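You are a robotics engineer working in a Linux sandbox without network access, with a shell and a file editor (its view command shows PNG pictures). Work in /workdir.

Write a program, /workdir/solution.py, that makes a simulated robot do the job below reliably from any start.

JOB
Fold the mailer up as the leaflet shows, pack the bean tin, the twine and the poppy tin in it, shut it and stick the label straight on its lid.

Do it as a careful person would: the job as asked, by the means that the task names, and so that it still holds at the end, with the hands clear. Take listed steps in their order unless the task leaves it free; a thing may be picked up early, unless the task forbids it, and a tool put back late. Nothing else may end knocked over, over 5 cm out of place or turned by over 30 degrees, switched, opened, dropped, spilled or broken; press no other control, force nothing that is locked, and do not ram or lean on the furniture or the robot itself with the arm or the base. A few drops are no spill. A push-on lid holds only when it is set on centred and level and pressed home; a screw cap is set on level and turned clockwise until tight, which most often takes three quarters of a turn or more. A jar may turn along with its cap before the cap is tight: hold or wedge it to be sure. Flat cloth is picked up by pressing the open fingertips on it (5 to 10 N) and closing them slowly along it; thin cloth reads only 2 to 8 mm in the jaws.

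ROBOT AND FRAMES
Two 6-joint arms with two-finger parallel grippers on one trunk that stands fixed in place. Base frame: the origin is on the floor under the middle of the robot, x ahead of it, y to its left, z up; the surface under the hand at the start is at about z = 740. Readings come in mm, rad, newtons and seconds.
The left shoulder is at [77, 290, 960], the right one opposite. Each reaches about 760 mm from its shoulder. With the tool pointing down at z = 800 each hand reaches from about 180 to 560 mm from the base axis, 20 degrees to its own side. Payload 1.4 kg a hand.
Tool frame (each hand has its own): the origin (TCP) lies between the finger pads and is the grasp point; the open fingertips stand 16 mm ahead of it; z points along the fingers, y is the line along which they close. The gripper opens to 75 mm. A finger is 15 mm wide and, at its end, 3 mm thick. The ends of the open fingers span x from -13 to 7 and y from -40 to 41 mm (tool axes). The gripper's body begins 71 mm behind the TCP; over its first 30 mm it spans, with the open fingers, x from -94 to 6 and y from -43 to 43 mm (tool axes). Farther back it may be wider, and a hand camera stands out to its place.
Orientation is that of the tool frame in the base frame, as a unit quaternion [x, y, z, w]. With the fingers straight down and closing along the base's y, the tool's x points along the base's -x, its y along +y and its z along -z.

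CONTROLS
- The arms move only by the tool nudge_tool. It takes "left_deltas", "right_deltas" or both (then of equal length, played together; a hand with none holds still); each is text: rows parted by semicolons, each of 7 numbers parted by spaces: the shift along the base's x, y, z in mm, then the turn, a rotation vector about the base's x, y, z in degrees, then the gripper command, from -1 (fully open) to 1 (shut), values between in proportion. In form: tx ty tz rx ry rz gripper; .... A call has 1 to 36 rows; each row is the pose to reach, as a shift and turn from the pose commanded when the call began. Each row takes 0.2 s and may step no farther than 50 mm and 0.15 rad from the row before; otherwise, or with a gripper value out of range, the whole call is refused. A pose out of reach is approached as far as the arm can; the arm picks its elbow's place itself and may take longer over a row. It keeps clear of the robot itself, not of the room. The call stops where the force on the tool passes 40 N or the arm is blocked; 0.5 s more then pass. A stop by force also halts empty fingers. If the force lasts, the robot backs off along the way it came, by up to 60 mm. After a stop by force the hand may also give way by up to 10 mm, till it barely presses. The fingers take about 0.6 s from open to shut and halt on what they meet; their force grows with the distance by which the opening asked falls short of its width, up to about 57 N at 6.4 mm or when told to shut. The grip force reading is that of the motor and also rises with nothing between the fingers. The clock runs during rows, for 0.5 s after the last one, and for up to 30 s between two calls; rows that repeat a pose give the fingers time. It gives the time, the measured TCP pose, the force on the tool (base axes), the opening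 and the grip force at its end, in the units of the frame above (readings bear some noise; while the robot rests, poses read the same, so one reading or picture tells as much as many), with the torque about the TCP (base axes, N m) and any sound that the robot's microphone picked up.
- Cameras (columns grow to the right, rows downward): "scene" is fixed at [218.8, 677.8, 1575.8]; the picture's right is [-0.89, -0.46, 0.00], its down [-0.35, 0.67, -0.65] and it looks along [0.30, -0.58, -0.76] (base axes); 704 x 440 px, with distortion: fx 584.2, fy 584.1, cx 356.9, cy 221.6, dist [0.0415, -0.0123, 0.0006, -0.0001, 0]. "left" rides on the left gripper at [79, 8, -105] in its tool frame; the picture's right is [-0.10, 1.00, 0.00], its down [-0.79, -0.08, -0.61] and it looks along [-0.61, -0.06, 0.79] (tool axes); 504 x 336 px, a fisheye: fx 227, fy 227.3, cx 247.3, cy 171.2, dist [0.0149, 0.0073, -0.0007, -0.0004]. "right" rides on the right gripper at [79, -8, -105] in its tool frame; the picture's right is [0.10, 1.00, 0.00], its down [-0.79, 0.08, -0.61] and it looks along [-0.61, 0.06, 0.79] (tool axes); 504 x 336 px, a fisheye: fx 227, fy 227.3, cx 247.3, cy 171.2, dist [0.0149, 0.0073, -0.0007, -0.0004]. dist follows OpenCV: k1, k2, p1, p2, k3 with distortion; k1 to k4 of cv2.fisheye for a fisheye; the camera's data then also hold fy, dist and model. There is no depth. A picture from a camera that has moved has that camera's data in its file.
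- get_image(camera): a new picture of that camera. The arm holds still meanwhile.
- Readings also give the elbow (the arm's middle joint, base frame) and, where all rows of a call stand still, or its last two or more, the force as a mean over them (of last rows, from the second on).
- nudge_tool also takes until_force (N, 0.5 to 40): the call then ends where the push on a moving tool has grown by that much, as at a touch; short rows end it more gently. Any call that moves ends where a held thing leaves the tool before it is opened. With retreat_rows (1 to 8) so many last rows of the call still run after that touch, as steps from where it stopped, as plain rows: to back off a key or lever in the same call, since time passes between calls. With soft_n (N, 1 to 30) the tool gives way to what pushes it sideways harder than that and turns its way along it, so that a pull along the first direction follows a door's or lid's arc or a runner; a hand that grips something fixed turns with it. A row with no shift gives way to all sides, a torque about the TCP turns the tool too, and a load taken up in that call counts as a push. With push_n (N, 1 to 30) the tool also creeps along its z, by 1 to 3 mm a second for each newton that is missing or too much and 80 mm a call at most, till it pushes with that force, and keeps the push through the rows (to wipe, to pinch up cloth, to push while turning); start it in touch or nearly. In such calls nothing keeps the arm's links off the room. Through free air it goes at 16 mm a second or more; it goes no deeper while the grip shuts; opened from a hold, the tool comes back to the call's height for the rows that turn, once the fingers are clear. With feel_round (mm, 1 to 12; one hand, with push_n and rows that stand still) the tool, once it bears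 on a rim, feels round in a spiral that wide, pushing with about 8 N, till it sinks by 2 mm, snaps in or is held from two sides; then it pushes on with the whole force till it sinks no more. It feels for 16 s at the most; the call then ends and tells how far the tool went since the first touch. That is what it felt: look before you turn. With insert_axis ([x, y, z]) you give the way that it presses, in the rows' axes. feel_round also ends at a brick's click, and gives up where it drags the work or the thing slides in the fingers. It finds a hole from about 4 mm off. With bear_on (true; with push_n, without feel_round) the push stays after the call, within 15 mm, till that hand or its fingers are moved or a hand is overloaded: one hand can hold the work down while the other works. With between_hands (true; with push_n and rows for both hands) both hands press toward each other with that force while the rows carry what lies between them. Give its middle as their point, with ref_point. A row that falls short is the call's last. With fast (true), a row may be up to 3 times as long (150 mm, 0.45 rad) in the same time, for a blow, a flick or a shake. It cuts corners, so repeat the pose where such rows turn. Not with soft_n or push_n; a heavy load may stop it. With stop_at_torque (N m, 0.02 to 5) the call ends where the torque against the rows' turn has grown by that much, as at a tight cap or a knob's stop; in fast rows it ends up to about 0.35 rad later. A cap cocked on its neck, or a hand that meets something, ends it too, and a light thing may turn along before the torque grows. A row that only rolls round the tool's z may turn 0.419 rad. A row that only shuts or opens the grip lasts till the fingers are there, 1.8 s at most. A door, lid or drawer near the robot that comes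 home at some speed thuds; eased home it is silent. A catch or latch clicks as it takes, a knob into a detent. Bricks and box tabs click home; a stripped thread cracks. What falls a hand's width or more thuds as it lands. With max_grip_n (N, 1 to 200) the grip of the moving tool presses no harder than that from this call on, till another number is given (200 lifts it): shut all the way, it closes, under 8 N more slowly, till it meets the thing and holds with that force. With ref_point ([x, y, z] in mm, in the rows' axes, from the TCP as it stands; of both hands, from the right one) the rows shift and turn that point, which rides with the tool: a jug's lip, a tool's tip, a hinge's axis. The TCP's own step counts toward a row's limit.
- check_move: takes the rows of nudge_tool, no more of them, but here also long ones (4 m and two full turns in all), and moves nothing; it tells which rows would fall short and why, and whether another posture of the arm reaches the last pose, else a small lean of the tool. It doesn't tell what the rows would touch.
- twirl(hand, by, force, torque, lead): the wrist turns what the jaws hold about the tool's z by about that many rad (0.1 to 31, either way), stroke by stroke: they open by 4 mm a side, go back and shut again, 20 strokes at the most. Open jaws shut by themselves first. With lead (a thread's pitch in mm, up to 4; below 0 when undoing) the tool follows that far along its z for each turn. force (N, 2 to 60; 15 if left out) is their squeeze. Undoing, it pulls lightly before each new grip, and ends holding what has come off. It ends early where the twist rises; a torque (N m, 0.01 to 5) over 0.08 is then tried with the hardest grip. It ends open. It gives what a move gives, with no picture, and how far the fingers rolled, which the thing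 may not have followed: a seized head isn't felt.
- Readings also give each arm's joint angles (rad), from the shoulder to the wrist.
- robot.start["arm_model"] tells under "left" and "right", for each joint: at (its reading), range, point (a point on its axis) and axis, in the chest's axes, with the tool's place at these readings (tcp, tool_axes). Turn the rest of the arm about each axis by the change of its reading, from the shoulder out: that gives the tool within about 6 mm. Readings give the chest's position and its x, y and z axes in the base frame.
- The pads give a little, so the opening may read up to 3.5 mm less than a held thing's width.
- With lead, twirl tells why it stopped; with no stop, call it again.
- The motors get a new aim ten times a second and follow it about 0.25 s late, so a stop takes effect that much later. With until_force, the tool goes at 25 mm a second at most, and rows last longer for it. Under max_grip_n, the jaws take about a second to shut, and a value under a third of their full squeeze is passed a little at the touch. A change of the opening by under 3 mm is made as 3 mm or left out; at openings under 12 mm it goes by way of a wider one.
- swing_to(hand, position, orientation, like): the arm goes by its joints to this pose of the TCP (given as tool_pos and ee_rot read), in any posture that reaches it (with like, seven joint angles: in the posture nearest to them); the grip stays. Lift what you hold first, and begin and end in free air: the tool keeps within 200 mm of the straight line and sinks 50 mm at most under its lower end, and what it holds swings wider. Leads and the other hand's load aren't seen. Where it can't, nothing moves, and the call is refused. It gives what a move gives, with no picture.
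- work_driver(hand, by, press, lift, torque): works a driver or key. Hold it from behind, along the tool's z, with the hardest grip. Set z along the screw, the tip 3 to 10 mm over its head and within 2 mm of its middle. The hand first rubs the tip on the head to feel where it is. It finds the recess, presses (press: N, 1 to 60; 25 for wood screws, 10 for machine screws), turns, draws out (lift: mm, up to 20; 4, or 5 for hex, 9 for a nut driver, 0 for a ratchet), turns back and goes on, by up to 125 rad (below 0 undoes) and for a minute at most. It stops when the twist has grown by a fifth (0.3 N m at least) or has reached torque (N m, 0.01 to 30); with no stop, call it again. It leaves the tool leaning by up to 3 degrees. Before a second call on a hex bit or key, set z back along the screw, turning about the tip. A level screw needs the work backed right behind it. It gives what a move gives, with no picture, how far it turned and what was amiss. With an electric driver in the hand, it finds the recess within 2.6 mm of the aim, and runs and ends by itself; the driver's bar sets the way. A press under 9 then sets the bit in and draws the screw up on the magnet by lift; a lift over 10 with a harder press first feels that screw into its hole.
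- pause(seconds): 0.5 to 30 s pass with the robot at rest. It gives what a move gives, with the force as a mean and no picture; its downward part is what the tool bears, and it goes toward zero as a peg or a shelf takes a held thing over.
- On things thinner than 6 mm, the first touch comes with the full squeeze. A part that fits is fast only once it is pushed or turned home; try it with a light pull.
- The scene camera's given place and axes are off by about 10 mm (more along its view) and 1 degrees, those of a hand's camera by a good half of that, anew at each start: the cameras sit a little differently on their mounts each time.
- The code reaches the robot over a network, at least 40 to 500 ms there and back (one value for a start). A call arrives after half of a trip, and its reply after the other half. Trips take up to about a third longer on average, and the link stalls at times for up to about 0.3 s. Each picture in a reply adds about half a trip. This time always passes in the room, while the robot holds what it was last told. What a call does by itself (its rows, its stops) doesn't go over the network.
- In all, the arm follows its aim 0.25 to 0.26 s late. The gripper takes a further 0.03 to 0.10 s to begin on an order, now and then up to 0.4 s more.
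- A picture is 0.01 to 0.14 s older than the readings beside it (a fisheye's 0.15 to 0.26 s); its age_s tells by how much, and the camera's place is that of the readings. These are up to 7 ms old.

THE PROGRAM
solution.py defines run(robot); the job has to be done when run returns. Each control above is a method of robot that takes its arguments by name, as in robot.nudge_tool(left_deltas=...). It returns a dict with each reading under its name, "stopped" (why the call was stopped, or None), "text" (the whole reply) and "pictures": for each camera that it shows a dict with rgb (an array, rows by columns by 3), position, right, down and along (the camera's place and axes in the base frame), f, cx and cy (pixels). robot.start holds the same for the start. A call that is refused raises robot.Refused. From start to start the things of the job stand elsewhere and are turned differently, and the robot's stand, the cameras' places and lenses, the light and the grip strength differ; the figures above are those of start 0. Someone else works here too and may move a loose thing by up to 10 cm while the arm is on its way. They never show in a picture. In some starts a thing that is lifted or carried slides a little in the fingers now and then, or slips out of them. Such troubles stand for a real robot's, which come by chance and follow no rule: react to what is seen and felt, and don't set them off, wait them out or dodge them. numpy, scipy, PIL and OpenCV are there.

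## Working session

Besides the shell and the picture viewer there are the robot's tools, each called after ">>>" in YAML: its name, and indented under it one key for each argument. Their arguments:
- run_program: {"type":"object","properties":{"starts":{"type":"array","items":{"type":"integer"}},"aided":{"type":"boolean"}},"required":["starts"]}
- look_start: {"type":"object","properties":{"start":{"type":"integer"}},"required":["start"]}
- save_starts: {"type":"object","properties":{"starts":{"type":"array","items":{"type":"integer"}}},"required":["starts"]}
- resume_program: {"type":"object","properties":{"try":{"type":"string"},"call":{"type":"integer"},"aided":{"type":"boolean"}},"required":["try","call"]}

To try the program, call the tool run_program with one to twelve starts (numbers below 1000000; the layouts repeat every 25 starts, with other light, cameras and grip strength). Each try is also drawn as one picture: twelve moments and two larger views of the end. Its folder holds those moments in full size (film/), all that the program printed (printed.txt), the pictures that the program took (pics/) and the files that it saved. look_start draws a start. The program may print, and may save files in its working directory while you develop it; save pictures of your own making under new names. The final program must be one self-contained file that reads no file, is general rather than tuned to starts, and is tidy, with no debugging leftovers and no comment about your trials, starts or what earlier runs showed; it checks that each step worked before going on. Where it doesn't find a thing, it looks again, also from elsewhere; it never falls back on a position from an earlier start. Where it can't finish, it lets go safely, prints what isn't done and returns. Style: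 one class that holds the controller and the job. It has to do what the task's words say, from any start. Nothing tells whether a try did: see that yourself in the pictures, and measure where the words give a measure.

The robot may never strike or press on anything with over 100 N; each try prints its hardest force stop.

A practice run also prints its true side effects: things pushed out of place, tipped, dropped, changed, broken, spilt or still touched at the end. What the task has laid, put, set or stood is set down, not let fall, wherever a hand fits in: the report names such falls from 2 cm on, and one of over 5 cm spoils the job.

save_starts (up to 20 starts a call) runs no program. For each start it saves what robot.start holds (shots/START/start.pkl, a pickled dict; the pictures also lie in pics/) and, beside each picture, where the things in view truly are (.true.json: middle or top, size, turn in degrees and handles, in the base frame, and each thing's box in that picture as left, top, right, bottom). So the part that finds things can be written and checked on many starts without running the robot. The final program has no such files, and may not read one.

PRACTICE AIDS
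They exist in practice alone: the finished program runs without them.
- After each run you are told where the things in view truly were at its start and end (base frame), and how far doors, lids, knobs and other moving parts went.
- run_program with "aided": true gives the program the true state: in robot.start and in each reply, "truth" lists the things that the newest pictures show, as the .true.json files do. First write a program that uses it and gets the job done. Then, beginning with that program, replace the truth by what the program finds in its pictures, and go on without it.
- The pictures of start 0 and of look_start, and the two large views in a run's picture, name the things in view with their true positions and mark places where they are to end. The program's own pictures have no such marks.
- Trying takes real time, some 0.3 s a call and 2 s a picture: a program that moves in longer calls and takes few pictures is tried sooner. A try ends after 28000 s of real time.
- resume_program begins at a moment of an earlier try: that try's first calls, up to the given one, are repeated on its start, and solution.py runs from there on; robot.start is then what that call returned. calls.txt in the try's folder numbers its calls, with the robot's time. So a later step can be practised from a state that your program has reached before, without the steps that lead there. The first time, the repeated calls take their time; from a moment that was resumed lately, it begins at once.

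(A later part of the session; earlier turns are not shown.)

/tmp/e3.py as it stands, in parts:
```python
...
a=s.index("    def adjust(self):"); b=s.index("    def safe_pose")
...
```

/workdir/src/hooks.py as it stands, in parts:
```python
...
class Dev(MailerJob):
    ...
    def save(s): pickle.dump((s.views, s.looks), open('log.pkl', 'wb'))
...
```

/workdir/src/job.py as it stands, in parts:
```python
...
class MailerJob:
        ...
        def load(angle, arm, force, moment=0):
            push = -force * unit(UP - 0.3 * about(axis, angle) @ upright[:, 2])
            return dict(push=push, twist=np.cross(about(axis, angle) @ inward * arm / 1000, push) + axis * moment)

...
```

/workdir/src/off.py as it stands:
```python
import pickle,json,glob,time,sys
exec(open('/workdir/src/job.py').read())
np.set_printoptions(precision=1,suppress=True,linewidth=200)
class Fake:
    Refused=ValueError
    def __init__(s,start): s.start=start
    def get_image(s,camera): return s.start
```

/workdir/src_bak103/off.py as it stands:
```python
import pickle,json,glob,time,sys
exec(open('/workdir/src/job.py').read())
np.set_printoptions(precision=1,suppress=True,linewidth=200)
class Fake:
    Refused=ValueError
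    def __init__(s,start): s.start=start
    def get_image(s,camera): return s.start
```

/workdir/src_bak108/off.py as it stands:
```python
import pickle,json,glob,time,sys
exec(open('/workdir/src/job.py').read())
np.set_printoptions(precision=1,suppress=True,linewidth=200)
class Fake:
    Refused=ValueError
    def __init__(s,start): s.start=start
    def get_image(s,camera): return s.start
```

```bash
cd /workdir; ls runs | tail -15; cat runs/111_start4002/printed.txt; ls runs/111_start4002 runs/111_start4002/pics | tail -60; cat src/p7_pack.py
```

```text
109_start23
109_start24
109_start3009
111_start4001
111_start4002
111_start4006
111_start4007
111_start4010
111_start4013
111_start4015
111_start4018
111_start4020
111_start4021
111_start4022
111_start4023
Setback in packing: the twine cannot be picked up.
Setback in packing: the twine cannot be picked up.
Not done: packing, the wings, shutting the lid, laying the label, pressing the label on.
470_left.json
470_left.png
471_right.json
471_right.png
472_scene.json
472_scene.png
479_left.json
479_left.png
480_right.json
480_right.png
481_scene.json
481_scene.png
515_right.json
515_right.png
516_left.json
516_left.png
517_scene.json
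517_scene.png
519_right.json
519_right.png
526_left.json
526_left.png
527_right.json
527_right.png
528_scene.json
528_scene.png
535_right.json
535_right.png
540_right.json
540_right.png
545_right.json
545_right.png
551_right.json
551_right.png
556_right.json
556_right.png
561_right.json
561_right.png
567_right.json
567_right.png
577_right.json
577_right.png
578_left.json
578_left.png
579_scene.json
579_scene.png
581_right.json
581_right.png
586_right.json
586_right.png
591_right.json
591_right.png
596_right.json
596_right.png
602_right.json
602_right.png
607_right.json
607_right.png
612_right.json
612_right.png
    # ------------------------------------------------------------ packing

    def in_mailer(self, name):
        origin, axes = self.site('left')
        return bool(np.all(np.abs(axes.T @ (self.things[name].place - origin))[:2] < (WALL_X, WALL_Y)))

    def put_in(self, name):
        """Set a thing down in its place in the mailer; if it is lost on the way, find where it lies."""
        hand, (pitch, yaw, gap, way) = 'right', PACKING[name]
        path = [step(np.array(at, float), pitched(tilt) @ yawed(yaw) @ leaning((pitch, 0, 0)), pace=5)
                for *at, tilt in way]
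        beside, first, last, turn = (-55, 210, 120), path[0]['at'], path[-1]['at'], path[0]['lean']

        def past_the_rim():
            return not self.holding() or np.linalg.norm(self.where(hand) - first) < 11

        def enter(attempt):
            if attempt:
                self.move(hand, step((-25, first[1], 115), pace=15))
            self.fly(hand, beside, turn)
            if self.holding():
                self.look('left')
            if self.holding():
                self.fly(hand, (-25, first[1], 115), turn)
                self.move(hand, step((*first[:2], 95), pace=12), step(first, pace=8), wait(2))

        self.pick(name, [pitch])
        self.rise(hand, 110)
        self.until(f'the {name} does not go into the mailer', past_the_rim, enter)
        if self.holding():
            self.move(hand, *path[1:], step(push=(0, 0, -2), rows=3))
        arrived, over_it = self.holding(), np.all(np.abs(self.where(hand)[:2]) < (WALL_X, WALL_Y))
        self.carried = None
        if over_it:
            self.move(hand, step(gap=gap, rows=4), step(push=NO_PUSH), step(self.where(hand) - 40 * turn[:, 2], pace=8),
                      step(last - 135 * turn[:, 2], pace=20), max_grip_n=200)
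            self.fly(hand, beside, turn)
            self.things[name] = Record(place=self.waypoint(hand, last)['tip'], yaw=0)
        if not arrived and not self.search(name, 6 if over_it else 14) and not over_it:
            raise RuntimeError(f'the {name} is lost')

    def pack(self):
        for name in GOODS:
            self.until(f'the {name} is not in the mailer', lambda: self.in_mailer(name), lambda _: self.put_in(name), 5)

    # ------------------------------------------------------------ wings, tuck flap and lid

    def on_lid(self, name, **angles):
        """Turn and shift of a part of the lid, with the other creases as they stand."""
        return panel(name, **{'back': self.angle('back'), 'lid': self.angle('lid'), **angles})

    def fold_wing(self, hand):
        """Sweep the wing round with one finger, then pinch it flat on the lid."""
        def against(angle, radius, gap, push, off):
            turn, shift = self.on_lid('wing', wing=angle)
            lean = [np.interp(angle, [25, 110], ends) for ends in ((5, 0), (60, 72), (-85, -90))]
            return step(turn @ [LID_X + 56, 87.2 + radius, -off] + shift, lean, gap=gap, finger=-gap / 2,
                        push=push * turn[:, 2])

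        turn, shift = self.on_lid('lid')
        flat, beside, lean = turn @ [190, 50, 3] + shift, ((0, 250, 160), (10, 40, -75)), (5, 60, -85)
        self.fly(hand, *beside, FULL_GAP)
        self.fly(hand, (90, 185, 130), lean, finger=-37.5)
        self.move(hand, against(0, 48, FULL_GAP, 0, 25), *dwelling(3, (against(*values) for values in WING_SWEEP)))
        self.move(hand, step(flat, gap=15, push=NO_PUSH, rows=4), step(gap=0, rows=4), max_grip_n=20)
        self.move(hand, step(flat - [12, 0, 0], gap=60, rows=4), step(flat + [-15, 60, 0], pace=12),
                  step(flat + [-15, 130, 20], lean, pace=20), step(*beside, pace=30), max_grip_n=200)
        self.fly(hand, *HIGH_VIEW)
        self.expect({hand + ' wing': 93})

    def fold_wings(self):
        def act(hand):
            self.hold_front_wall(OTHER[hand], -35, WING_ROOM)
            self.fold_wing(hand)
            self.release_front_wall({hand + ' wing': (0, 110), 'lid': (-15, 25)})

        self.look('right')
        for hand in HANDS:
            self.until(f'the {hand} wing is not in', lambda: self.angle(hand + ' wing') > 76, lambda _: act(hand))

    def fold_tuck(self, hand='left'):
        """Pinch the flap from above and turn it down toward the robot."""
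        def gripping(angle, out=0, press=4):
            lid = np.interp(angle, [65, 102], [self.angle('lid'), -14])
            turn = pitched(self.angle('back') + lid + angle - 90) @ leaning((0, 35, -90))
            flap, shift = self.on_lid('tuck', lid=lid, tuck=angle)
            return step(flap @ [TUCK_X + 30, 15, 0] + shift - out * turn[:, 2], turn, push=-press * UP,
                        twist=np.cross(-0.03 * flap[:, 0], -press * UP))

        start = max(0, self.angle('tuck'))
        self.fly(hand, (-20, 220, 290), (10, 45, -85), 45)
        self.move(hand, {**gripping(start, 70, 0), 'pace': 25}, gripping(start, 0, 0), step(gap=0, rows=5),
                  max_grip_n=20)
        self.move(hand, *dwelling(3, (gripping(angle) for angle in (start, 20, 45, 70, 90, 102) if angle >= start)))
        self.move(hand, wait(5), gripping(80, 0, 3), gripping(65, 0, 2), gripping(58, 0, 0), step(gap=45, rows=3),
                  {**gripping(58, 80, 0), 'pace': 20}, max_grip_n=200)
        self.expect({'tuck': 54})
        self.look(hand, HIGH_VIEW, {'tuck': (0, 90), 'lid': (-15, 25)})

    def swing_lid_shut(self, hand='left', y=-14):
        """Steer the flap inside the front wall, one finger on it and one behind the lid; then press the lid home."""
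        def tool(pitch):
            return pitched(pitch) @ leaning((0, 25, -90))

        def straddling(lid, tuck, radius, gap, pitch, on_flap, on_lid=0, off=1.5):
            (flap, shift), cover = self.on_lid('tuck', lid=lid, tuck=tuck), self.on_lid('lid', lid=lid)[0]
            return step(flap @ [TUCK_X + radius, y, -off] + shift, tool(pitch), gap=gap, finger=-gap / 2,
                        push=on_flap * (flap[:, 2] if tuck > 90 else -cover[:, 0]) + on_lid * cover[:, 2])

        def pressing(lid, radius, gap, pitch, push):
            cover, shift = self.on_lid('lid', lid=lid)
            return step(cover @ [LID_X + radius, y, -1.5] + shift, tool(pitch), gap=gap, finger=gap / 2,
                        push=push * cover[:, 2], rows=3)

        lid, tuck = self.angle('lid'), self.angle('tuck')
        pitch, upright = max(12, 0.55 * lid), lid < 28
        if not upright:
            self.fly(OTHER[hand], (80, 200, 110), (0, 55, 0), 0)
            self.move(OTHER[hand], step((84, 110, 66), (-3, 56, 0), pace=20), step((84, 16, 58)),
                      step((WALL_X + 9, 16, 58), pace=3))
        self.fly(hand, (-30, 120, 280), (10, 35, -85), 64)
        self.move(hand, {**straddling(lid, tuck, 42, 64, pitch + 3, 0, off=45), 'pace': 25},
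                  straddling(lid, tuck, 42, 64, pitch, 0, off=8))
        self.arms[hand].extra, first, lid = np.zeros(3), lid, min(lid + 4, 42)
        for values in ((first, tuck + 8, 42, 64, pitch, 1), (lid, max(90, tuck), 42, 62, pitch, 1.8),
                       (lid, 106, 44, 54, pitch, 2.2),
                       (lid, 118, 46, 44, pitch, 2, 0.7), (lid, 135, 46, 33, pitch, 1, 0.5),
                       (lid, 135, 46, 33, pitch, 1, 0.5),
                       (lid + 4, 114, 44, 44, pitch + 2, 1.5, 0.7)):
            self.insist(hand, straddling(*values))
        for values in (one for one in LID_SWING if one[0] > lid + 8):
            self.insist(hand, straddling(*values))
            if upright and 40 < values[0] < 60:
                self.state[:2] -= LID_DRAG / 2 * level(self.angle('yaw'))[:2]
        for values in LID_PRESS:
            self.move(hand, pressing(*values), wait(3))
        self.move(hand, wait(10), *(pressing(angle, 90, FULL_GAP, 3, 0) for angle in (90, 80, 55)))
        self.rise(hand, 200)
        if not upright:
            self.move(OTHER[hand], step((85, 16, 58)), step((85, 130, 80), pace=20), step((40, 230, 140), pace=30))
        self.expect({'lid': 90, 'tuck': 90, 'left wing': 90, 'right wing': 90})
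        self.look(hand, HIGH_VIEW, {'lid': (10, 92), 'tuck': (50, 110)})

    def shut(self):
        self.fly('right', (-70, 270, 170), (10, 20, -75))
        self.look('left')
        self.until('the tuck flap is not folded', lambda: self.angle('tuck') > 42, lambda _: self.fold_tuck())
        self.until('the lid does not stay shut', lambda: self.angle('lid') > 75, lambda _: self.swing_lid_shut(), 5)
```

View /workdir/runs/111_start4002/film.png

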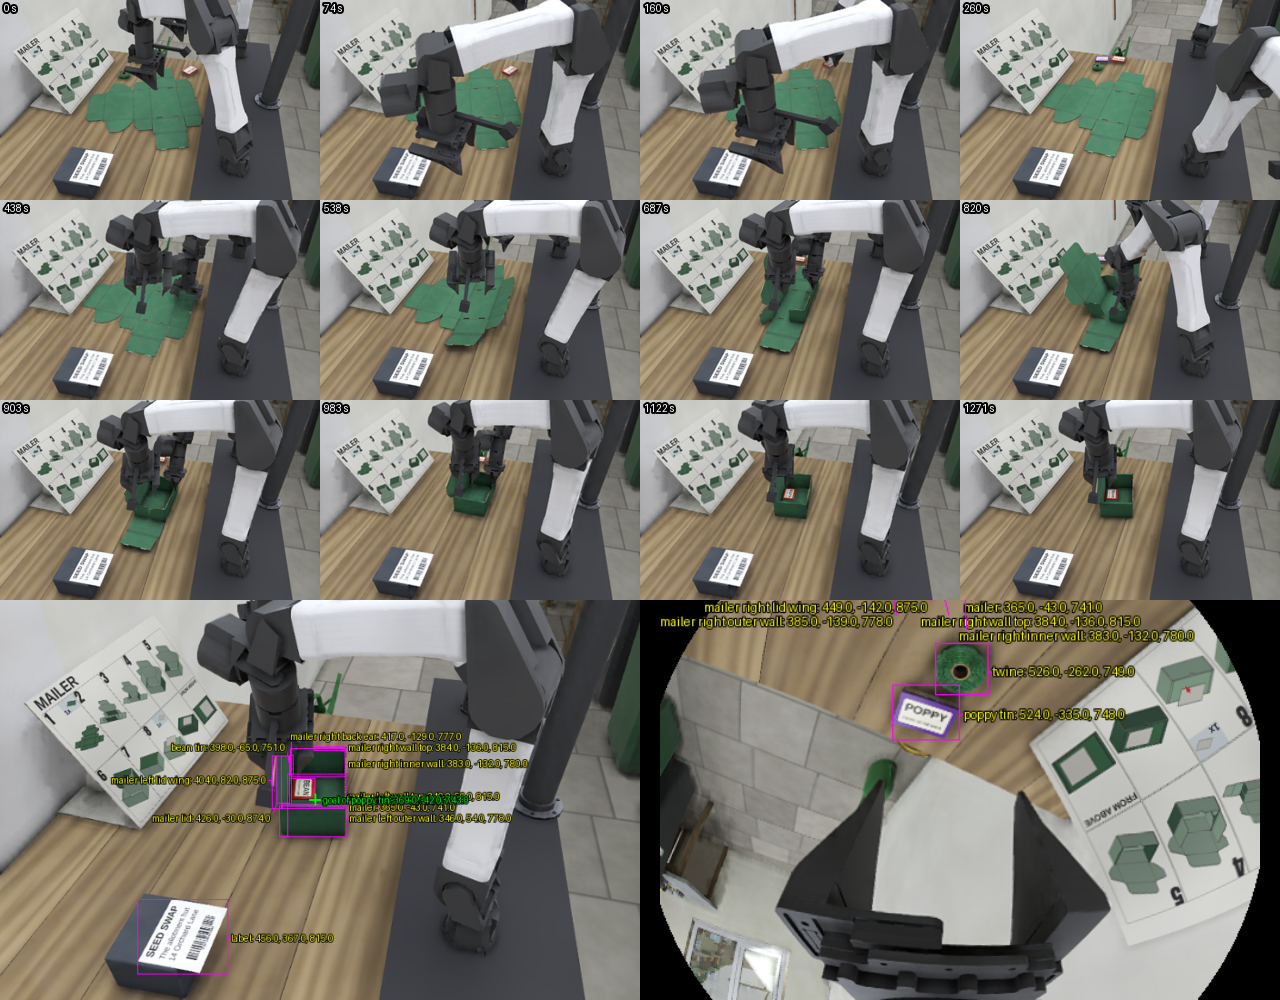

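```bash
cd /workdir/runs/111_start4002; ls; sed -n '470,540p' calls.txt | cut -c1-260; cat /workdir/src/redo.py
```

```text
calls.txt
film
film.png
pics
printed.txt
solution.py
470 987.2 s nudge_tool
471 988.9 s nudge_tool
472 990.7 s nudge_tool
473 990.9 s get_image
474 991.2 s get_image
475 991.5 s get_image
476 995.1 s nudge_tool
477 995.3 s get_image
478 997.9 s nudge_tool
479 1001.1 s nudge_tool
480 1002.9 s nudge_tool
481 1004.4 s nudge_tool
482 1008.3 s nudge_tool
483 1009.3 s nudge_tool
484 1009.5 s get_image
485 1009.8 s get_image
486 1010.1 s get_image
487 1012.4 s nudge_tool
488 1015.2 s nudge_tool
489 1018.5 s nudge_tool
490 1022.4 s nudge_tool
491 1024.1 s nudge_tool
492 1029.8 s nudge_tool
493 1030.0 s get_image
494 1032.6 s nudge_tool
495 1040.9 s nudge_tool
496 1044.4 s nudge_tool
497 1045.7 s nudge_tool
498 1045.9 s get_image
499 1048.7 s nudge_tool
500 1056.6 s nudge_tool
501 1059.9 s nudge_tool
502 1061.2 s nudge_tool
503 1061.4 s get_image
504 1064.2 s nudge_tool
505 1072.1 s nudge_tool
506 1075.4 s nudge_tool
507 1076.8 s nudge_tool
508 1077.0 s get_image
509 1079.8 s nudge_tool
510 1087.7 s nudge_tool
511 1091.3 s nudge_tool
512 1092.6 s nudge_tool
513 1092.8 s get_image
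514 1095.6 s nudge_tool
515 1103.5 s nudge_tool
516 1107.0 s nudge_tool
517 1108.3 s nudge_tool
518 1108.5 s get_image
519 1111.3 s nudge_tool
520 1119.0 s nudge_tool
521 1122.3 s nudge_tool
522 1123.6 s nudge_tool
523 1123.7 s get_image
524 1126.5 s nudge_tool
525 1134.2 s nudge_tool
526 1137.7 s nudge_tool
527 1139.8 s nudge_tool
528 1140.9 s nudge_tool
529 1142.8 s nudge_tool
530 1144.9 s nudge_tool
531 1146.0 s nudge_tool
532 1151.2 s nudge_tool
533 1151.4 s get_image
534 1151.7 s get_image
535 1152.0 s get_image
536 1157.4 s nudge_tool
537 1157.6 s get_image
538 1160.2 s nudge_tool
539 1167.9 s nudge_tool
540 1171.2 s nudge_tool
# redo.py RUN [look numbers]: re-fit logged looks offline; overlay in /tmp/a.png (yellow fit, red truth)
exec(open('/workdir/src/off.py').read())
from PIL import Image
def short(k): return k.replace('left ', 'L').replace('right ', 'R').replace('front_ear', 'fe').replace('back_ear', 'be')
def load(run):
    d = sorted(glob.glob(f'/workdir/runs/{run}*'))[0]; V, L = pickle.load(open(d + '/log.pkl', 'rb'))
    P = sorted(glob.glob(d + '/pics/*.png'), key=lambda p: int(p.split('/')[-1].split('_')[0])); P = P[len(P) - (max(v['index'] for v in V) + 1):]
    return d, {v['index']: v for v in V}, L, P
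def view(v, P):
    rgb = np.array(Image.open(P[v['index']]).convert('RGB')); assert v['camera'] in P[v['index']]
    w = Record(**{k: v[k] for k in ('camera', 'lens', 'eye', 'axes', 'doubt', 'arms')}, **colour_layers(rgb, v['cast'] if v['cast'] is not None else 0), rgb=rgb)
    w.usable = usable_part(w); return w
def truth(look, V):
    t = {}
    for i in range(max(0, look['views'][0] - 3), look['views'][0]): t.update({k: x for k, x in V[i]['fresh'].items() if 0})
    for i in look['views']: t.update(V[i]['fresh'])
    return {k: x for k, x in t.items() if k in SLOT}
def draw(views, states, out='/tmp/a.png'):
    ims = []
    for w in views:
        im = w.rgb.copy()
        for st, col in zip(states, ((255, 0, 0), (255, 255, 0))):
            for p in project(w, silhouette(w, panel_frames(st))[1]): cv2.circle(im, tuple(np.int32(p)), 1, col, -1)
        ims.append(cv2.resize(im, (int(im.shape[1] * 336 / im.shape[0]), 336)))
    return np.hstack(ims)
J = MailerJob.__new__(MailerJob); J.locked = {}
def refit(look, V, P, views=None):
    views = views or [view(V[i], P) for i in look['views']]; J.state = look['prior'].copy(); J.locked = look.get('locked', {}); return views, J.estimate(views, look['unsure'])
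if __name__ == '__main__':
    d, V, L, P = load(sys.argv[1]); rows = []
    for n, look in enumerate(L):
        call = V[look['views'][-1]]['call']
        if len(sys.argv) > 2 and str(call) not in sys.argv[2:]: continue
        views, fit = refit(look, V, P); t = truth(look, V); st = fit.state.copy()
        for k, x in t.items(): st[SLOT[k]] = x
        print(call, fit.found, '%.2f' % fit.share, ' '.join('%s%+.0f' % (short(k), fit.state[SLOT[k]] - x) for k, x in t.items() if abs(fit.state[SLOT[k]] - x) > 2.5), '|', ' '.join('%s=%.0f' % (short(k), fit.state[SLOT[k]]) for k in look['unsure']))
        if len(sys.argv) > 2: rows.append(draw(views, [st, fit.state]))
    if rows: Image.fromarray(np.vstack(rows[-3:])).save('/tmp/a.png')
```

```bash
cd /workdir/runs/111_start4002; python3 - <<'EOF'
from PIL import Image
import json
ns=['519','535','540','545','551','556']
im=Image.new('RGB',(504*3,336*2))
for i,n in enumerate(ns):
    im.paste(Image.open(f'pics/{n}_right.png'),(504*(i%3),336*(i//3)))
    j=json.load(open(f'pics/{n}_right.json')); print(n,j['position'],j['along'])
im.save('/tmp/a.png')
EOF
```

```text
519 [308.0, -357.9, 957.6] [0.7512, 0.0296, -0.6594]
535 [456.4, -145.6, 956.4] [0.4007, -0.6861, -0.6072]
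540 [460.4, -145.1, 956.2] [0.4019, -0.6874, -0.605]
545 [460.3, -145.5, 957.7] [0.3995, -0.689, -0.6047]
551 [462.5, -145.3, 953.7] [0.3966, -0.6903, -0.6051]
556 [460.7, -144.6, 957.8] [0.4067, -0.6874, -0.6017]
```

View /tmp/a.png

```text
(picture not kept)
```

```bash
cd /workdir/src; sed -n 1,75p p1_math.py; grep -n "HAND_CORNERS" -B1 -A3 p1_math.py p3_control.py | head -60; grep -n "def panel_outlines" -A8 p*.py
```

```text
"""Fold the mailer, pack the bean tin, the twine and the poppy tin, shut it and label it.

Lengths are in mm, forces in N, joint angles in rad, all other angles in degrees.
The arms are soft and sit some degrees off their readings, so they are first calibrated
on the flat mailer; the mailer itself is followed by fitting a folding model to pictures.
"""
import re
from contextlib import suppress
from types import SimpleNamespace as Record

import cv2
import numpy as np
from scipy.spatial.transform import Rotation
from scipy.stats import theilslopes

HANDS = ('left', 'right')
SIDE = {'left': 1, 'right': -1}
OTHER = {'left': 'right', 'right': 'left'}
TABLE = 740.
UP = np.array([0, 0, 1.])
NO_PUSH = (0, 0, 0)


# ---------------------------------------------------------------- rotations

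def unit(vector):
    return np.asarray(vector, float) / (np.linalg.norm(vector) + 1e-12)


def rotation(vector):
    """Matrix of a rotation vector (rad)."""
    return cv2.Rodrigues(np.asarray(vector, float))[0]


def rotvec(matrix):
    return Rotation.from_matrix(matrix).as_rotvec()


def about(axis, degrees):
    return rotation(np.asarray(axis, float) * np.radians(degrees))


def yawed(degrees):
    return about(UP, degrees)


def pitched(degrees):
    """Swings a tool that points down so that it points ahead by this much."""
    return about((0, -1, 0), degrees)


def heading(vector):
    return np.degrees(np.arctan2(vector[1], vector[0]))


def wrapped(degrees, period=360):
    return (degrees + period / 2) % period - period / 2


def level(degrees):
    """Level unit vector with this heading."""
    return yawed(degrees)[:, 0]


def leaning(lean):
    """Tool axes for (ahead, inward, roll) of a left hand that points down; a matrix stays as it is."""
    if np.ndim(lean) == 2:
        return lean
    ahead, inward, roll = lean
    return about((-inward, -ahead, 0), 1) @ yawed(roll) @ np.diag([-1., 1, -1])


# ---------------------------------------------------------------- arms

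JOINT_LOW = np.array([-2.583, -1.536, 0.035, -1.536, 0.035, -2.059])
p1_math.py-86-FULL_GAP = 75.
p1_math.py:87:HAND_CORNERS = np.array([(x, y, z) for xs, half, zs in (((-10, 4), 41, (16,)), ((-94, 7), 60, (-62, -72)),
p1_math.py-88-                                                        ((-94, 6), 43, (-101,)), ((71, 101), 21, (-99, -127)))
p1_math.py-89-                         for x in xs for y in (-half, half) for z in zs], float)
p1_math.py-90-TRUNK_FRONT, TRUNK_TOP = 176, 872
--
p1_math.py-191-    """The nearest pose ahead in which the hand is off the robot's trunk."""
p1_math.py:192:    corners = place + HAND_CORNERS @ turn.T
p1_math.py-193-    inside = np.minimum(TRUNK_FRONT - corners[:, 0], TRUNK_TOP - corners[:, 2])
p1_math.py-194-    return place + [max(0, inside.max()), 0, 0], turn
p1_math.py-195-
p1_math.py:302:def panel_outlines(state):
p1_math.py-303-    return [np.array([(x, y, 0) for x, y in outline]) @ turn.T + shift
p1_math.py-304-            for (*_, outline), turn, shift in zip(PANELS.values(), *panel_frames(state))]
p1_math.py-305-
p1_math.py-306-
p1_math.py-307-def dragged(middle, yaw, spots, slides):
p1_math.py-308-    """Stages (middle, yaw in rad) of the flat mailer while a fingertip on it moves; places are complex numbers.
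p1_math.py-309-
p1_math.py-310-    Friction under the card decides how it turns, and the finger slips a little.
```

```bash
cd /workdir/src; sed -n 120,400p p6_fold.py
```

```text
            self.move(hand, turned(foot, arm, -6, **load(0, -30, 14), rows=4),
                      turned(foot, -half, slope, **load(0, -15, 20), gap=FULL_GAP, rows=4))
            for aim, bearing, gap in PRISE_STEPS:
                slope += np.clip(aim - tilt(), 0.2, 1.5)
                self.move(hand, turned(foot + inward * (FULL_GAP - gap) / 2, -half, slope, **load(0, bearing, 20),
                                       rows=2),
                          step(gap=gap), max_grip_n=14)
                if self.reading[hand + '_grip_force'] > 9:
                    return

        overhangs = self.waypoint(hand, edge)['tip'][0] < self.table.near - 4
        foot, arm = (edge + inward * 70, half) if overhangs else (edge - inward * spare, -half)
        self.fly(hand, turned(foot, arm, -9)['at'] + 70 * UP, about(axis, -9) @ upright, FULL_GAP)
        self.move(hand, turned(foot + 22 * UP, arm, -9), turned(foot + 12 * UP, arm, -9, pace=4))
        foot -= 0.8 * (closing_line(arm) - foot) * [1, 1, 0]
        self.move(hand, turned(foot - 3 * UP, arm, -9, pace=3))
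        if overhangs:
            self.anchor(hand, turned=True)
            self.move(hand, step(**load(0, half, 18), rows=2), step(gap=52, rows=2), max_grip_n=14)
        else:
            grip()
            if self.opening(hand) < length - 3.5:
                grip()
        start, gap = tilt(), self.opening(hand)
        self.anchor(hand, turned=True)
        arm = max(gap, length) - gap / 2
        foot = closing_line(arm)
        self.move(hand, turned(foot, arm, start, **load(start, 0.7 * arm, 17), gap=max(0, gap - 15), rows=3),
                  *(turned(foot, arm, angle, **load(angle, arm, 17 - angle / 20, 0.15), rows=2 if angle == 3 else 1)
                    for angle in (3, *np.linspace(8, top, int(top / 5.5)))), wait(2), max_grip_n=12)
        self.move(hand, step(gap=FULL_GAP), max_grip_n=200)
        self.move(hand, step(push=NO_PUSH, rows=2), turned(foot + 22 * UP, arm, top - 8),
                  turned(foot + 110 * UP, arm, 0, pace=25))

    def break_crease(self, hand, crease, edge, inward, lean, top, length):
        def act(attempt):
            if not self.near(self.work_x, self.work_y, (22, 26, 7)):
                self.bring(self.work_x, self.work_y)
            self.fly(OTHER[hand], *HIGH_VIEW)
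            self.prise(hand, edge, inward, lean, top, length, (5, 8, 3)[attempt % 3])
            self.look(hand, LOW_VIEW, {crease: (-4, 40), **({'base': (0, 28)} if crease == 'back' else {})})

        self.until(f'the {crease} crease is not broken', lambda: self.angle(crease) > 9, act, 14)

    def break_creases(self):
        """Lift the edges off the table a little, so that a finger can get under them."""
        self.look('right', LOW_VIEW)
        self.break_crease('right', 'front', (-134.3, 70), (1, 0), (0, 10, -90), 45, 73)
        for hand in ('right', 'left'):
            self.break_crease(hand, hand + ' inner', (0, STRIP_END), (0, -1), (14, 0, 0), 50, 70.5)
        self.break_crease('right', 'back', (131.4, 123), (-1, 0), (0, -5, -90), 62, 70)
        self.bring(np.clip(self.angle('x'), 372, 390), self.work_y)
        self.fly('left', *HIGH_VIEW)

    # ------------------------------------------------------------ front and back walls

    def behind_back_wall(self, angle, radius, off, lean, push=1., slide=0., y=62):
        """The step that puts the fingertips behind the back wall or the lid, this far from the bottom crease."""
        turn, shift = panel('back', back=angle)
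        return step(turn @ [WALL_X + radius, y, -off] + shift, lean, push=turn @ [-slide, 0, push], pace=20)

    def reach_behind_lid(self, hand):
        """Bring the fingertips behind the tuck flap; gives the angle at which they stand."""
        if self.angle('back') < 50:
            self.fly(hand, (200, 250, 150), (25, 45, 0), 0)
            self.move(hand, step((262, 135, 62), (30, 62, 0), pace=25), step((270, 110, 42), (30, 65, 0)),
                      step((274, 62, 38)))
            return 0
        self.fly(hand, (30, 230, 220), (15, 45, 0), 0)
        self.move(hand, self.behind_back_wall(50, 215, 25, (20, 55, 10), 0, y=150),
                  self.behind_back_wall(50, 215, 25, (20, 66, 10), 0))
        return 50

    def fold_back_wall(self, attempt):
        """Card springs back by half, so the wall is pressed nearly flat on the base."""
        hand, behind = 'right', self.behind_back_wall
        start = self.reach_behind_lid(hand)
        self.move(hand, *dwelling(2, (behind(angle, 215, off, lean)
                                      for angle, off, lean in BACK_SWEEP if angle > start)))
        self.move(hand, *dwelling(3, (behind(*values) for values in BACK_PRESS)))
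        self.move(hand, behind(*BACK_PRESS[-1][:4], BACK_PRESS[-1][4] + 2 * attempt), wait(8 + 5 * attempt))
        self.move(hand, *(behind(*values) for values in BACK_RELEASE), step((120, 170, 260), (15, 45, 0), pace=25))
        self.expect({'back': 86, 'base': 0, 'left back_ear': -20, 'right back_ear': -20})
        self.look(hand, HIGH_VIEW, {'back': (0, 100), 'lid': (-10, 30)})

    def fold_front_wall(self, attempt):
        """Hook the wall with one finger and fold it well past upright."""
        hand, y, lean = 'right', 15, (np.interp(self.angle('x'), [345, 360], [4, 12]), 28, -82)

        def hooked(angle, share=1.):
            gap = np.interp(angle, [30, 75], [FULL_GAP, 42])
            at = (on_panel('front', [-134.3, y, 0], front=angle) + [4, 0, -17] if angle < 80
                  else on_panel('front', [-119, y, -1.5], front=angle))
            push = (panel('front', front=angle)[0][:, 2] * np.interp(angle, [100, 140], [2.2, 3.2 + attempt])
                    + [np.interp(angle, [40, 80], [1.5, 0]), 0, 0])
            return step(at, (np.interp(angle, [75, 115], [lean[0], 22]), *lean[1:]), gap=gap, finger=-gap / 2,
                        push=share * push)

        start = self.angle('front') if self.angle('front') > 40 else 0
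        self.fly(hand, (-90, 150, 200), (10, 20, -70), FULL_GAP)
        if start:
            self.fly(hand, (-135, y, 110), lean, finger=-37.5)
            self.move(hand, step((-135, y, 45), finger=-37.5))
        else:
            self.fly(hand, (-145, y, 70), lean, finger=-37.5)
            self.move(hand, step((-145, y, 15), finger=-37.5), step((-145, y, 5), finger=-37.5, pace=4), wait(2),
                      step((-128, y, 5), finger=-37.5, push=(2.5, 0, 0), rows=4), wait(2))
        self.move(hand, *dwelling(3, (hooked(angle) for angle in (30, 45, 60, 75, 95, 115, 130) if angle > start - 15)),
                  wait(10))
        self.move(hand, *(hooked(angle, 0) for angle in (115, 100, 85)), step((-112, y, 55), lean, gap=60, finger=-30),
                  step((-115, y, 110), finger=-30, pace=20))
        self.fly(hand, (-90, 150, 200), (10, 20, -70))
        self.expect({'front': 66})
        self.look(hand, HIGH_VIEW, {'front': (0, 100)})

    def raise_front_wall(self):
        """The other hand holds the base in line with the push; anywhere else the mailer would turn about it."""
        self.hold_down('left', (32, 20), (-18, 24, -90), 14, 0, 85)
        self.expect({'base': 0})
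        self.look('right', HIGH_VIEW, {'back': (0, 40)})
        self.until('the front wall does not stand', lambda: self.angle('front') > 54, self.fold_front_wall)
        self.rise('left', 150)

    def raise_back_wall(self):
        """The other hand holds the end of the side strip, where the lid passes clear of it."""
        self.fly('left', (-30, 215, 150), (10, 15, 0), 52)
        self.hold_down('left', (-6, 198), (8, 12, 0), 18, 52, 100)
        self.expect({'left inner': 0})
        self.look('right', HIGH_VIEW, {'back': (0, 40)})
        self.until('the back wall does not stand', lambda: self.angle('back') > 81, self.fold_back_wall)
        self.rise('left', 100)
        self.expect({'left inner': 13})
        self.fly('left', *HIGH_VIEW)

    def hold_front_wall(self, hand, y, room):
        """Hold the mailer by its front wall, and that wall upright, where the other arm reaches all round."""
        x, y = self.hold_x, self.lane(room, self.hold_x, y) if hand == 'right' else y

        def carry(_):
            self.carry(hand, x, y, 0, 3)
            self.bear_down(hand, 12)
            self.look(OTHER[hand])

        if self.holder == hand:
            return
        self.release_front_wall()
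        self.holder, top = hand, on_panel('front', [-128, 55, 0], front=self.angle('front'))[0]
        self.fly(hand, (-70, 190, 170), (0, 15, -80), 50)
        self.fly(hand, (top, 55, 115), (1.5, 20, -90))
        self.move(hand, step((top, 55, 52), pace=12), step((-WALL_X - 1, 55, 48), pace=5, gap=0), wait(4),
                  max_grip_n=40)
        self.anchor(hand)
        self.bear_down(hand, 12)
        self.expect({'front': 90})
        self.look(OTHER[hand], HIGH_VIEW, {'front': (50, 100)})
        self.until('the mailer cannot be slid into place', lambda: self.near(x, y - 6, (12, 17, 4)), carry)

    def release_front_wall(self, unsure=None):
        hand, self.holder = self.holder, None
        if hand:
            self.move(hand, step(push=NO_PUSH, rows=2), step(gap=55, rows=4), max_grip_n=200)
            self.rise(hand, 125)
            self.look(hand, HIGH_VIEW, {'front': (50, 100), **(unsure or {})})

    # ------------------------------------------------------------ ears

    def fold_ear(self, hand, wall, force):
        """Sweep an ear round, low down, till it nearly lies on its wall."""
        ear, sign, stand = wall + '_ear', 1 if wall == 'back' else -1, self.angle(wall)
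        now = self.angle(f'{hand} {ear}')
        first = now if now > 10 else min(-8, now)
        path = [(first, *EAR_SWEEP[wall][0][1:]), *(one for one in EAR_SWEEP[wall] if one[0] > first)]

        def against(angle, off, lean, push=force):
            give = np.interp(angle, [90, 150], [0, 10]) if wall == 'back' and push else 0
            turn, shift = panel(ear, **{wall: max(stand - give, min(stand, 62)), ear: angle})
            radius = WALL_X + np.interp(angle, [30, 120], [16, 26])
            return step(turn @ [sign * radius, 132, -off] + shift, lean, push=turn[:, 2] * push)

        start = against(min(first, 0), path[0][1] + (20 if wall == 'back' else 12), None)['at']
        self.fly(hand, (-30, 220, 170), (10, 20, 0), 0)
        self.fly(hand, start + [0, 70, 50], path[0][2])
        self.move(hand, step(start + [0, 45, 5], pace=15), step(start), wait(2))
        self.move(hand, *dwelling(3, (against(*values) for values in path)), wait(8))
        jammed = np.linalg.norm((self.pose(hand)[0] - self.arms[hand].goal[0])[:2]) > 14
        out = against(75, 16, None)['at']
        self.move(hand, *(against(*values, 0) for values in EAR_SWEEP[wall][-2:2:-1]), step(out),
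                  step(out - 80 * leaning(EAR_SWEEP[wall][3][2])[:, 2], pace=20),
                  step((-30, 200, 170), (10, 20, EAR_SWEEP[wall][3][2][2]), pace=30))
        self.expect({f'{hand} {ear}': 88})
        self.look(hand, HIGH_VIEW, {f'{hand} {ear}': (-30, 110), wall: (55, 100)})
        if jammed:
            self.expect({f'{hand} {ear}': min(50, self.angle(f'{hand} {ear}'))})

    def fold_ears(self):
        def act(attempt):
            if attempt:
                self.release_front_wall()
            self.hold_front_wall(OTHER[hand], self.work_y, EAR_ROOM)
            self.fold_ear(hand, wall, 1.8 + 1.2 * attempt)

        for hand in ('left', 'right'):
            for wall in ('front', 'back'):
                self.until(f'the {hand} {wall} ear is not in', lambda: self.angle(f'{hand} {wall}_ear') > 55, act)

    def square_back_wall(self, hand):
        """Nudge the back wall upright; a side wall only rolls over ears that stand square."""
        def nudge(attempt):
            behind = self.behind_back_wall
            self.reach_behind_lid(hand)
            self.move(hand, *(behind(angle, 215, off, lean) for angle, off, lean in BACK_SWEEP[2:4]),
                      behind(87 + 4 * attempt, 215, 14.5, (9, 56, 5), 1 + attempt / 2), wait(3))
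            self.move(hand, behind(80, 215, 16, (10, 62, 10), 0), behind(65, 215, 20, (15, 65, 15), 0),
                      behind(65, 239, 20, (15, 50, 10), 0, y=150))
            self.look(hand, HIGH_VIEW, {'back': (60, 100), 'lid': (-10, 30)})

        for attempt, enough in enumerate((84, 82, 80)):
            if self.angle('back') < enough:
                nudge(attempt)

    # ------------------------------------------------------------ side walls

    def raise_strip(self, hand, hook):
        """Hook the strip by its end and swing it up, which sets the side wall's bottom crease."""
        def swung(angle, lean=None, push=0.):
            return step(on_panel('outer', [ROLL_X, STRIP_END - hook, 0], outer=angle), lean, pace=10 if push else 20,
                        push=panel('outer', outer=angle)[0][:, 2] * push - [0, bool(push) and angle < 30, 0])

        self.fly(hand, (-30, 220, 170), (10, 20, 0), 0)
        self.fly(hand, (ROLL_X, 262, 60), (5, 35, 0))
        self.move(hand, step((ROLL_X, 260, 15)), step((ROLL_X, 258, 3), pace=4),
                  step((ROLL_X, 256 - hook, 3), push=(0, -2, 0), rows=4))
        self.move(hand, *(swung(angle, (5 + angle / 9, 35 - angle / 9, 0), 0.8)
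                          for angle in (8, 20, 35, 50, 65, 80, 95, 110)), wait(3))
        self.move(hand, *(swung(angle) for angle in (90, 70, 50)), step((ROLL_X, 230, 90), (10, 55, 0), pace=20))
        self.expect({hand + ' outer': 44, hand + ' inner': 19})

    def roll_strip(self, hand, slack):
        """Iron the strip over the ears with the pad of the upper finger, top crease first.

        If it snags and pushes the holding hand away by more than `slack`, back off and give False.
        """
        def ironing(outer, top, inner, radius, lean, gap, push, drag=0.5, off=2):
            turn, shift = panel('inner', outer=outer, top=top, inner=inner)
            return step(turn @ [ROLL_X, INNER_Y + radius, -off] + shift, (np.interp(lean, [25, 55], [20, 12]), lean, 0),
                        gap=gap, finger=-gap / 2, push=push * (turn[:, 2] + drag * turn[:, 1]))

        self.fly(hand, (ROLL_X, 230, 90), (10, 55, 0))
        self.move(hand, ironing(43, 1, 25, 15, 55, 10, 0, off=25))
        held = self.pose(self.holder)[0]
        for values in ROLL_PATH:
            if not self.move(hand, ironing(*values),
                             wait(2)) or np.linalg.norm(self.pose(self.holder)[0] - held) > slack:
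                self.move(hand, step(self.where(hand) - 110 * leaning(self.arms[hand].lean)[:, 2], push=NO_PUSH))
                return False
        return True

    def seat_strip(self, hand):
        """Squeeze the rolled wall and rock it; True once the tabs have clicked into the base.

        Tilting the hand out lifts the inner side, so that its tabs pass over the base; tilting it in drives them down.
        """
        self.clicks = 0
        for _ in range(6):
            self.move(hand, step((ROLL_X, 95.5, 32), (20, 3, 0), push=(0, 0, -2), rows=3), step(gap=0, rows=3),
                      max_grip_n=14)
            width = self.opening(hand)
            if width < 2 or self.where(hand)[2] > 52:
                self.move(hand, step(self.where(hand), push=NO_PUSH, gap=30, rows=4), max_grip_n=200)
                break
            if width > 12:
                self.move(hand, step((ROLL_X, 96, 34), (20, 13, 0), push=NO_PUSH, rows=6), wait(2), max_grip_n=35)
            for lean in (4, -2, -6, -10):
                if width < 20 and self.clicks < 2 and (lean > 0 or self.opening(hand) < 14):
                    self.move(hand, step((ROLL_X, 95.5, 31), (20, lean, 0), push=(0, 0, -8), rows=4), wait(2),
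                              max_grip_n=30)
            self.move(hand, step(push=NO_PUSH, rows=2), step(gap=30, rows=3), max_grip_n=200)
            if self.clicks:
                break
        self.move(hand, step((ROLL_X - 10, 95.5, 120), (20, 3, 0), pace=20))
        return self.clicks > 0
```

```bash
cd /workdir/src; sed -n 1,119p p6_fold.py
```

```text
    # ------------------------------------------------------------ making room

    def prepare(self):
        """Calibrate, find everything, clear the goods away and bring the blank before the robot."""
        self.survey_table(self.calibrate({'right': 11, 'left': 10}))
        self.spread_arms()
        for name in (*GOODS, 'label'):
            self.find(name)
        self.work_x = min(392, self.table.near + 112) if self.table.near > 235 else min(375, self.table.far - 328)
        self.hold_x = np.clip(self.table.near + 64, 388, 396)
        ear_y = self.lane(EAR_ROOM, self.hold_x, 0)
        self.work_y = self.lane(FLAT_ROOM, self.work_x, max(-56, ear_y))
        swept = [np.add(HAND_ROOM, [x, self.work_y]) for x in (self.work_x, 400)]
        swept.append(np.add(oblong(-70, 70, -STRIP_END - 15, 0), [self.hold_x, ear_y]))
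        yaw = wrapped(self.angle('yaw'))
        for x, y, turn in np.linspace([*self.state[:2], yaw], [self.work_x, self.work_y, 0], 16):
            swept += [(outline[:, :2] - [x, y]) * (1 + abs(yaw) / 1000) + [x, y]
                      for outline in panel_outlines(flat_state(x, y, turn))]
        self.park('left')
        self.clear_away(swept)
        self.rise('right', 150)
        self.look('right', LOW_VIEW)
        self.bring(self.work_x, self.work_y)
        self.calibrate({'right': 12, 'left': 13})
        self.fly('left', *HIGH_VIEW)

    def lane(self, room, x, y):
        """How far to the right of this place the mailer has to be for the left hand to clear the label feeder."""
        feeder = drawn([self.footprint('label')])
        return next((lane for lane in np.arange(y, -220, -4) if not (drawn([np.add(room, [x, lane])]) & feeder).any()),
                    -220)

    def plan_drag(self, x, y):
        """Start and end of a fingertip that draws the mailer toward a place, clear of all else; and the new state."""
        flat, table = self.angle('back') < 8, self.table
        spots = [complex(along, across) for along in (-40, 0, 40) for across in range(-220, 221, 22)
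                 if abs(across) < 165 or self.angle('right inner') < 8]
        spots += [complex(along, across) for along in (100, 170, 230) for across in (-60, 0, 60)]
        slides = np.outer(np.geomspace(10, 200, 10), np.exp(1j * np.radians(range(0, 360, 15))))
        spots, slides = (part.ravel() for part in np.meshgrid([spot for spot in spots if flat or spot.real < -20],
                                                              slides))
        origin, yaw = complex(*self.state[:2]), np.radians(wrapped(self.angle('yaw')))
        middles, yaws = dragged(origin + DRAG_MIDDLE * np.exp(1j * yaw), yaw, spots, slides)
        tips = origin + spots * np.exp(1j * yaw) + [0 * slides, slides * (1 + 5 / np.abs(slides))]

        room = distances([self.footprint(name)
                          for name in self.things] + [oblong(table.far + 12, 999, -620, 660)] * int(flat))
        rims = middles[..., None] + (blank_rim() - DRAG_MIDDLE) * np.exp(1j * yaws[..., None])
        crowding = np.maximum(0, 12 - on_map(room, rims).min(-1)).max(0)
        overhang = np.maximum(0, np.maximum(table.near + 95 - middles.real, table.right + 140 - middles.imag)).max(0)
        stretch = np.maximum(0, np.abs(tips - complex(*shoulder('right')[:2])) - 500).max(0)
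        barred = ((tips.real < max(280, table.near + 25)) | (tips.imag < table.right + 25)
                  | (on_map(distances([self.footprint('label')]), tips) < 90)).any(0) | (stretch > 140)
        miss = np.hypot(np.abs(middles[-1] - complex(x + DRAG_MIDDLE, y)), (250 + 150 * abs(yaw)) * yaws[-1])
        best = np.argmin(miss + 2 * crowding + 3 * overhang + 0.2 * stretch + 1e4 * barred)

        state, place = self.state.copy(), middles[-1, best] - DRAG_MIDDLE * np.exp(1j * yaws[-1, best])
        state[[0, 1, 5]] = place.real, place.imag, self.angle('yaw') + np.degrees(yaws[-1, best] - yaw)
        return *(np.array([tip.real, tip.imag, TABLE + CARD / 2 + 3]) for tip in tips[:, best]), state

    def near(self, x, y, slack):
        """Whether the mailer lies at this place, square to the robot, within (mm, mm, degrees)."""
        return bool(np.all(np.abs([self.angle('x') - x, self.angle('y') - y, wrapped(self.angle('yaw'))]) < slack))

    def bring(self, x, y):
        """Slide the unfolded mailer to a place."""
        def drag(attempt):
            if not attempt:
                self.park('left')
            start, end, state = self.plan_drag(x, y)
            spin = state[5] - self.state[5]
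            turn = yawed(-spin / 2) @ reaching('right', [start + 60 * UP, end + 60 * UP])[1]
            self.travel('right', start + 90 * UP, turn, 0)
            self.glide('right', dict(tip=start + 9 * UP, pace=20), dict(tip=start, pace=4))
            self.slide('right', end, yawed(spin) @ turn, 11)
            self.rise('right', 100)
            self.state = state
            self.look('right', LOW_VIEW, {'base': (0, 28)} if self.angle('back') > 8 else None)

        self.until('the mailer cannot be brought into place', lambda: self.near(x, y, (9, 16, 3.5)), drag, 20)

    def carry(self, hand, x, y, yaw, press):
        """Move the mailer along with the hand that is on it."""
        tip, turn = self.arms[hand].goal
        spin = np.clip(wrapped(yaw - self.angle('yaw')), -40, 40)
        goal = np.r_[x, y, self.angle('z')] + yawed(spin) @ (tip - self.state[:3])
        way = unit(goal - tip)
        self.glide(hand, dict(load=(0.35 * way - UP) * press, rows=2),
                   dict(tip=goal + 3 * way, turn=yawed(spin) @ turn, pace=12),
                   dict(tip=goal, load=-press * UP, rows=2))
        self.expect(dict(x=x, y=y, yaw=self.angle('yaw') + spin))

    # ------------------------------------------------------------ breaking the creases

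    def prise(self, hand, edge, inward, lean, top, length, spare):
        """Turn a flat panel up with one finger outside its free edge and the other pressing on its crease."""
        inward, edge, upright = np.r_[inward, 0.], np.r_[edge, 0.], leaning(lean)
        axis, half = np.cross(UP, inward), FULL_GAP / 2

        def load(angle, arm, force, moment=0):
            push = -force * unit(UP - 0.3 * about(axis, angle) @ upright[:, 2])
            return dict(push=push, twist=np.cross(about(axis, angle) @ inward * arm / 1000, push) + axis * moment)

        def turned(foot, arm, angle, **more):
            """The hand tilted about a point on its closing line, `arm` inward of its middle."""
            return step(foot - about(axis, angle) @ inward * arm, about(axis, angle) @ upright, **more)

        def tilt():
            closing = self.site(hand)[1].T @ self.pose(hand)[1][:, 1]
            return -np.degrees(np.arcsin(closing[2] * np.sign(closing @ inward)))

        def closing_line(arm):
            return self.where(hand) + about(axis, tilt()) @ inward * arm

        def grip():
            """Stand on the outer finger, tilt till the inner one bears too, and close till the edge is caught."""
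            arm, slope = -self.opening(hand) / 2, -4.5
            foot = closing_line(arm)
            self.anchor(hand, turned=True)
```

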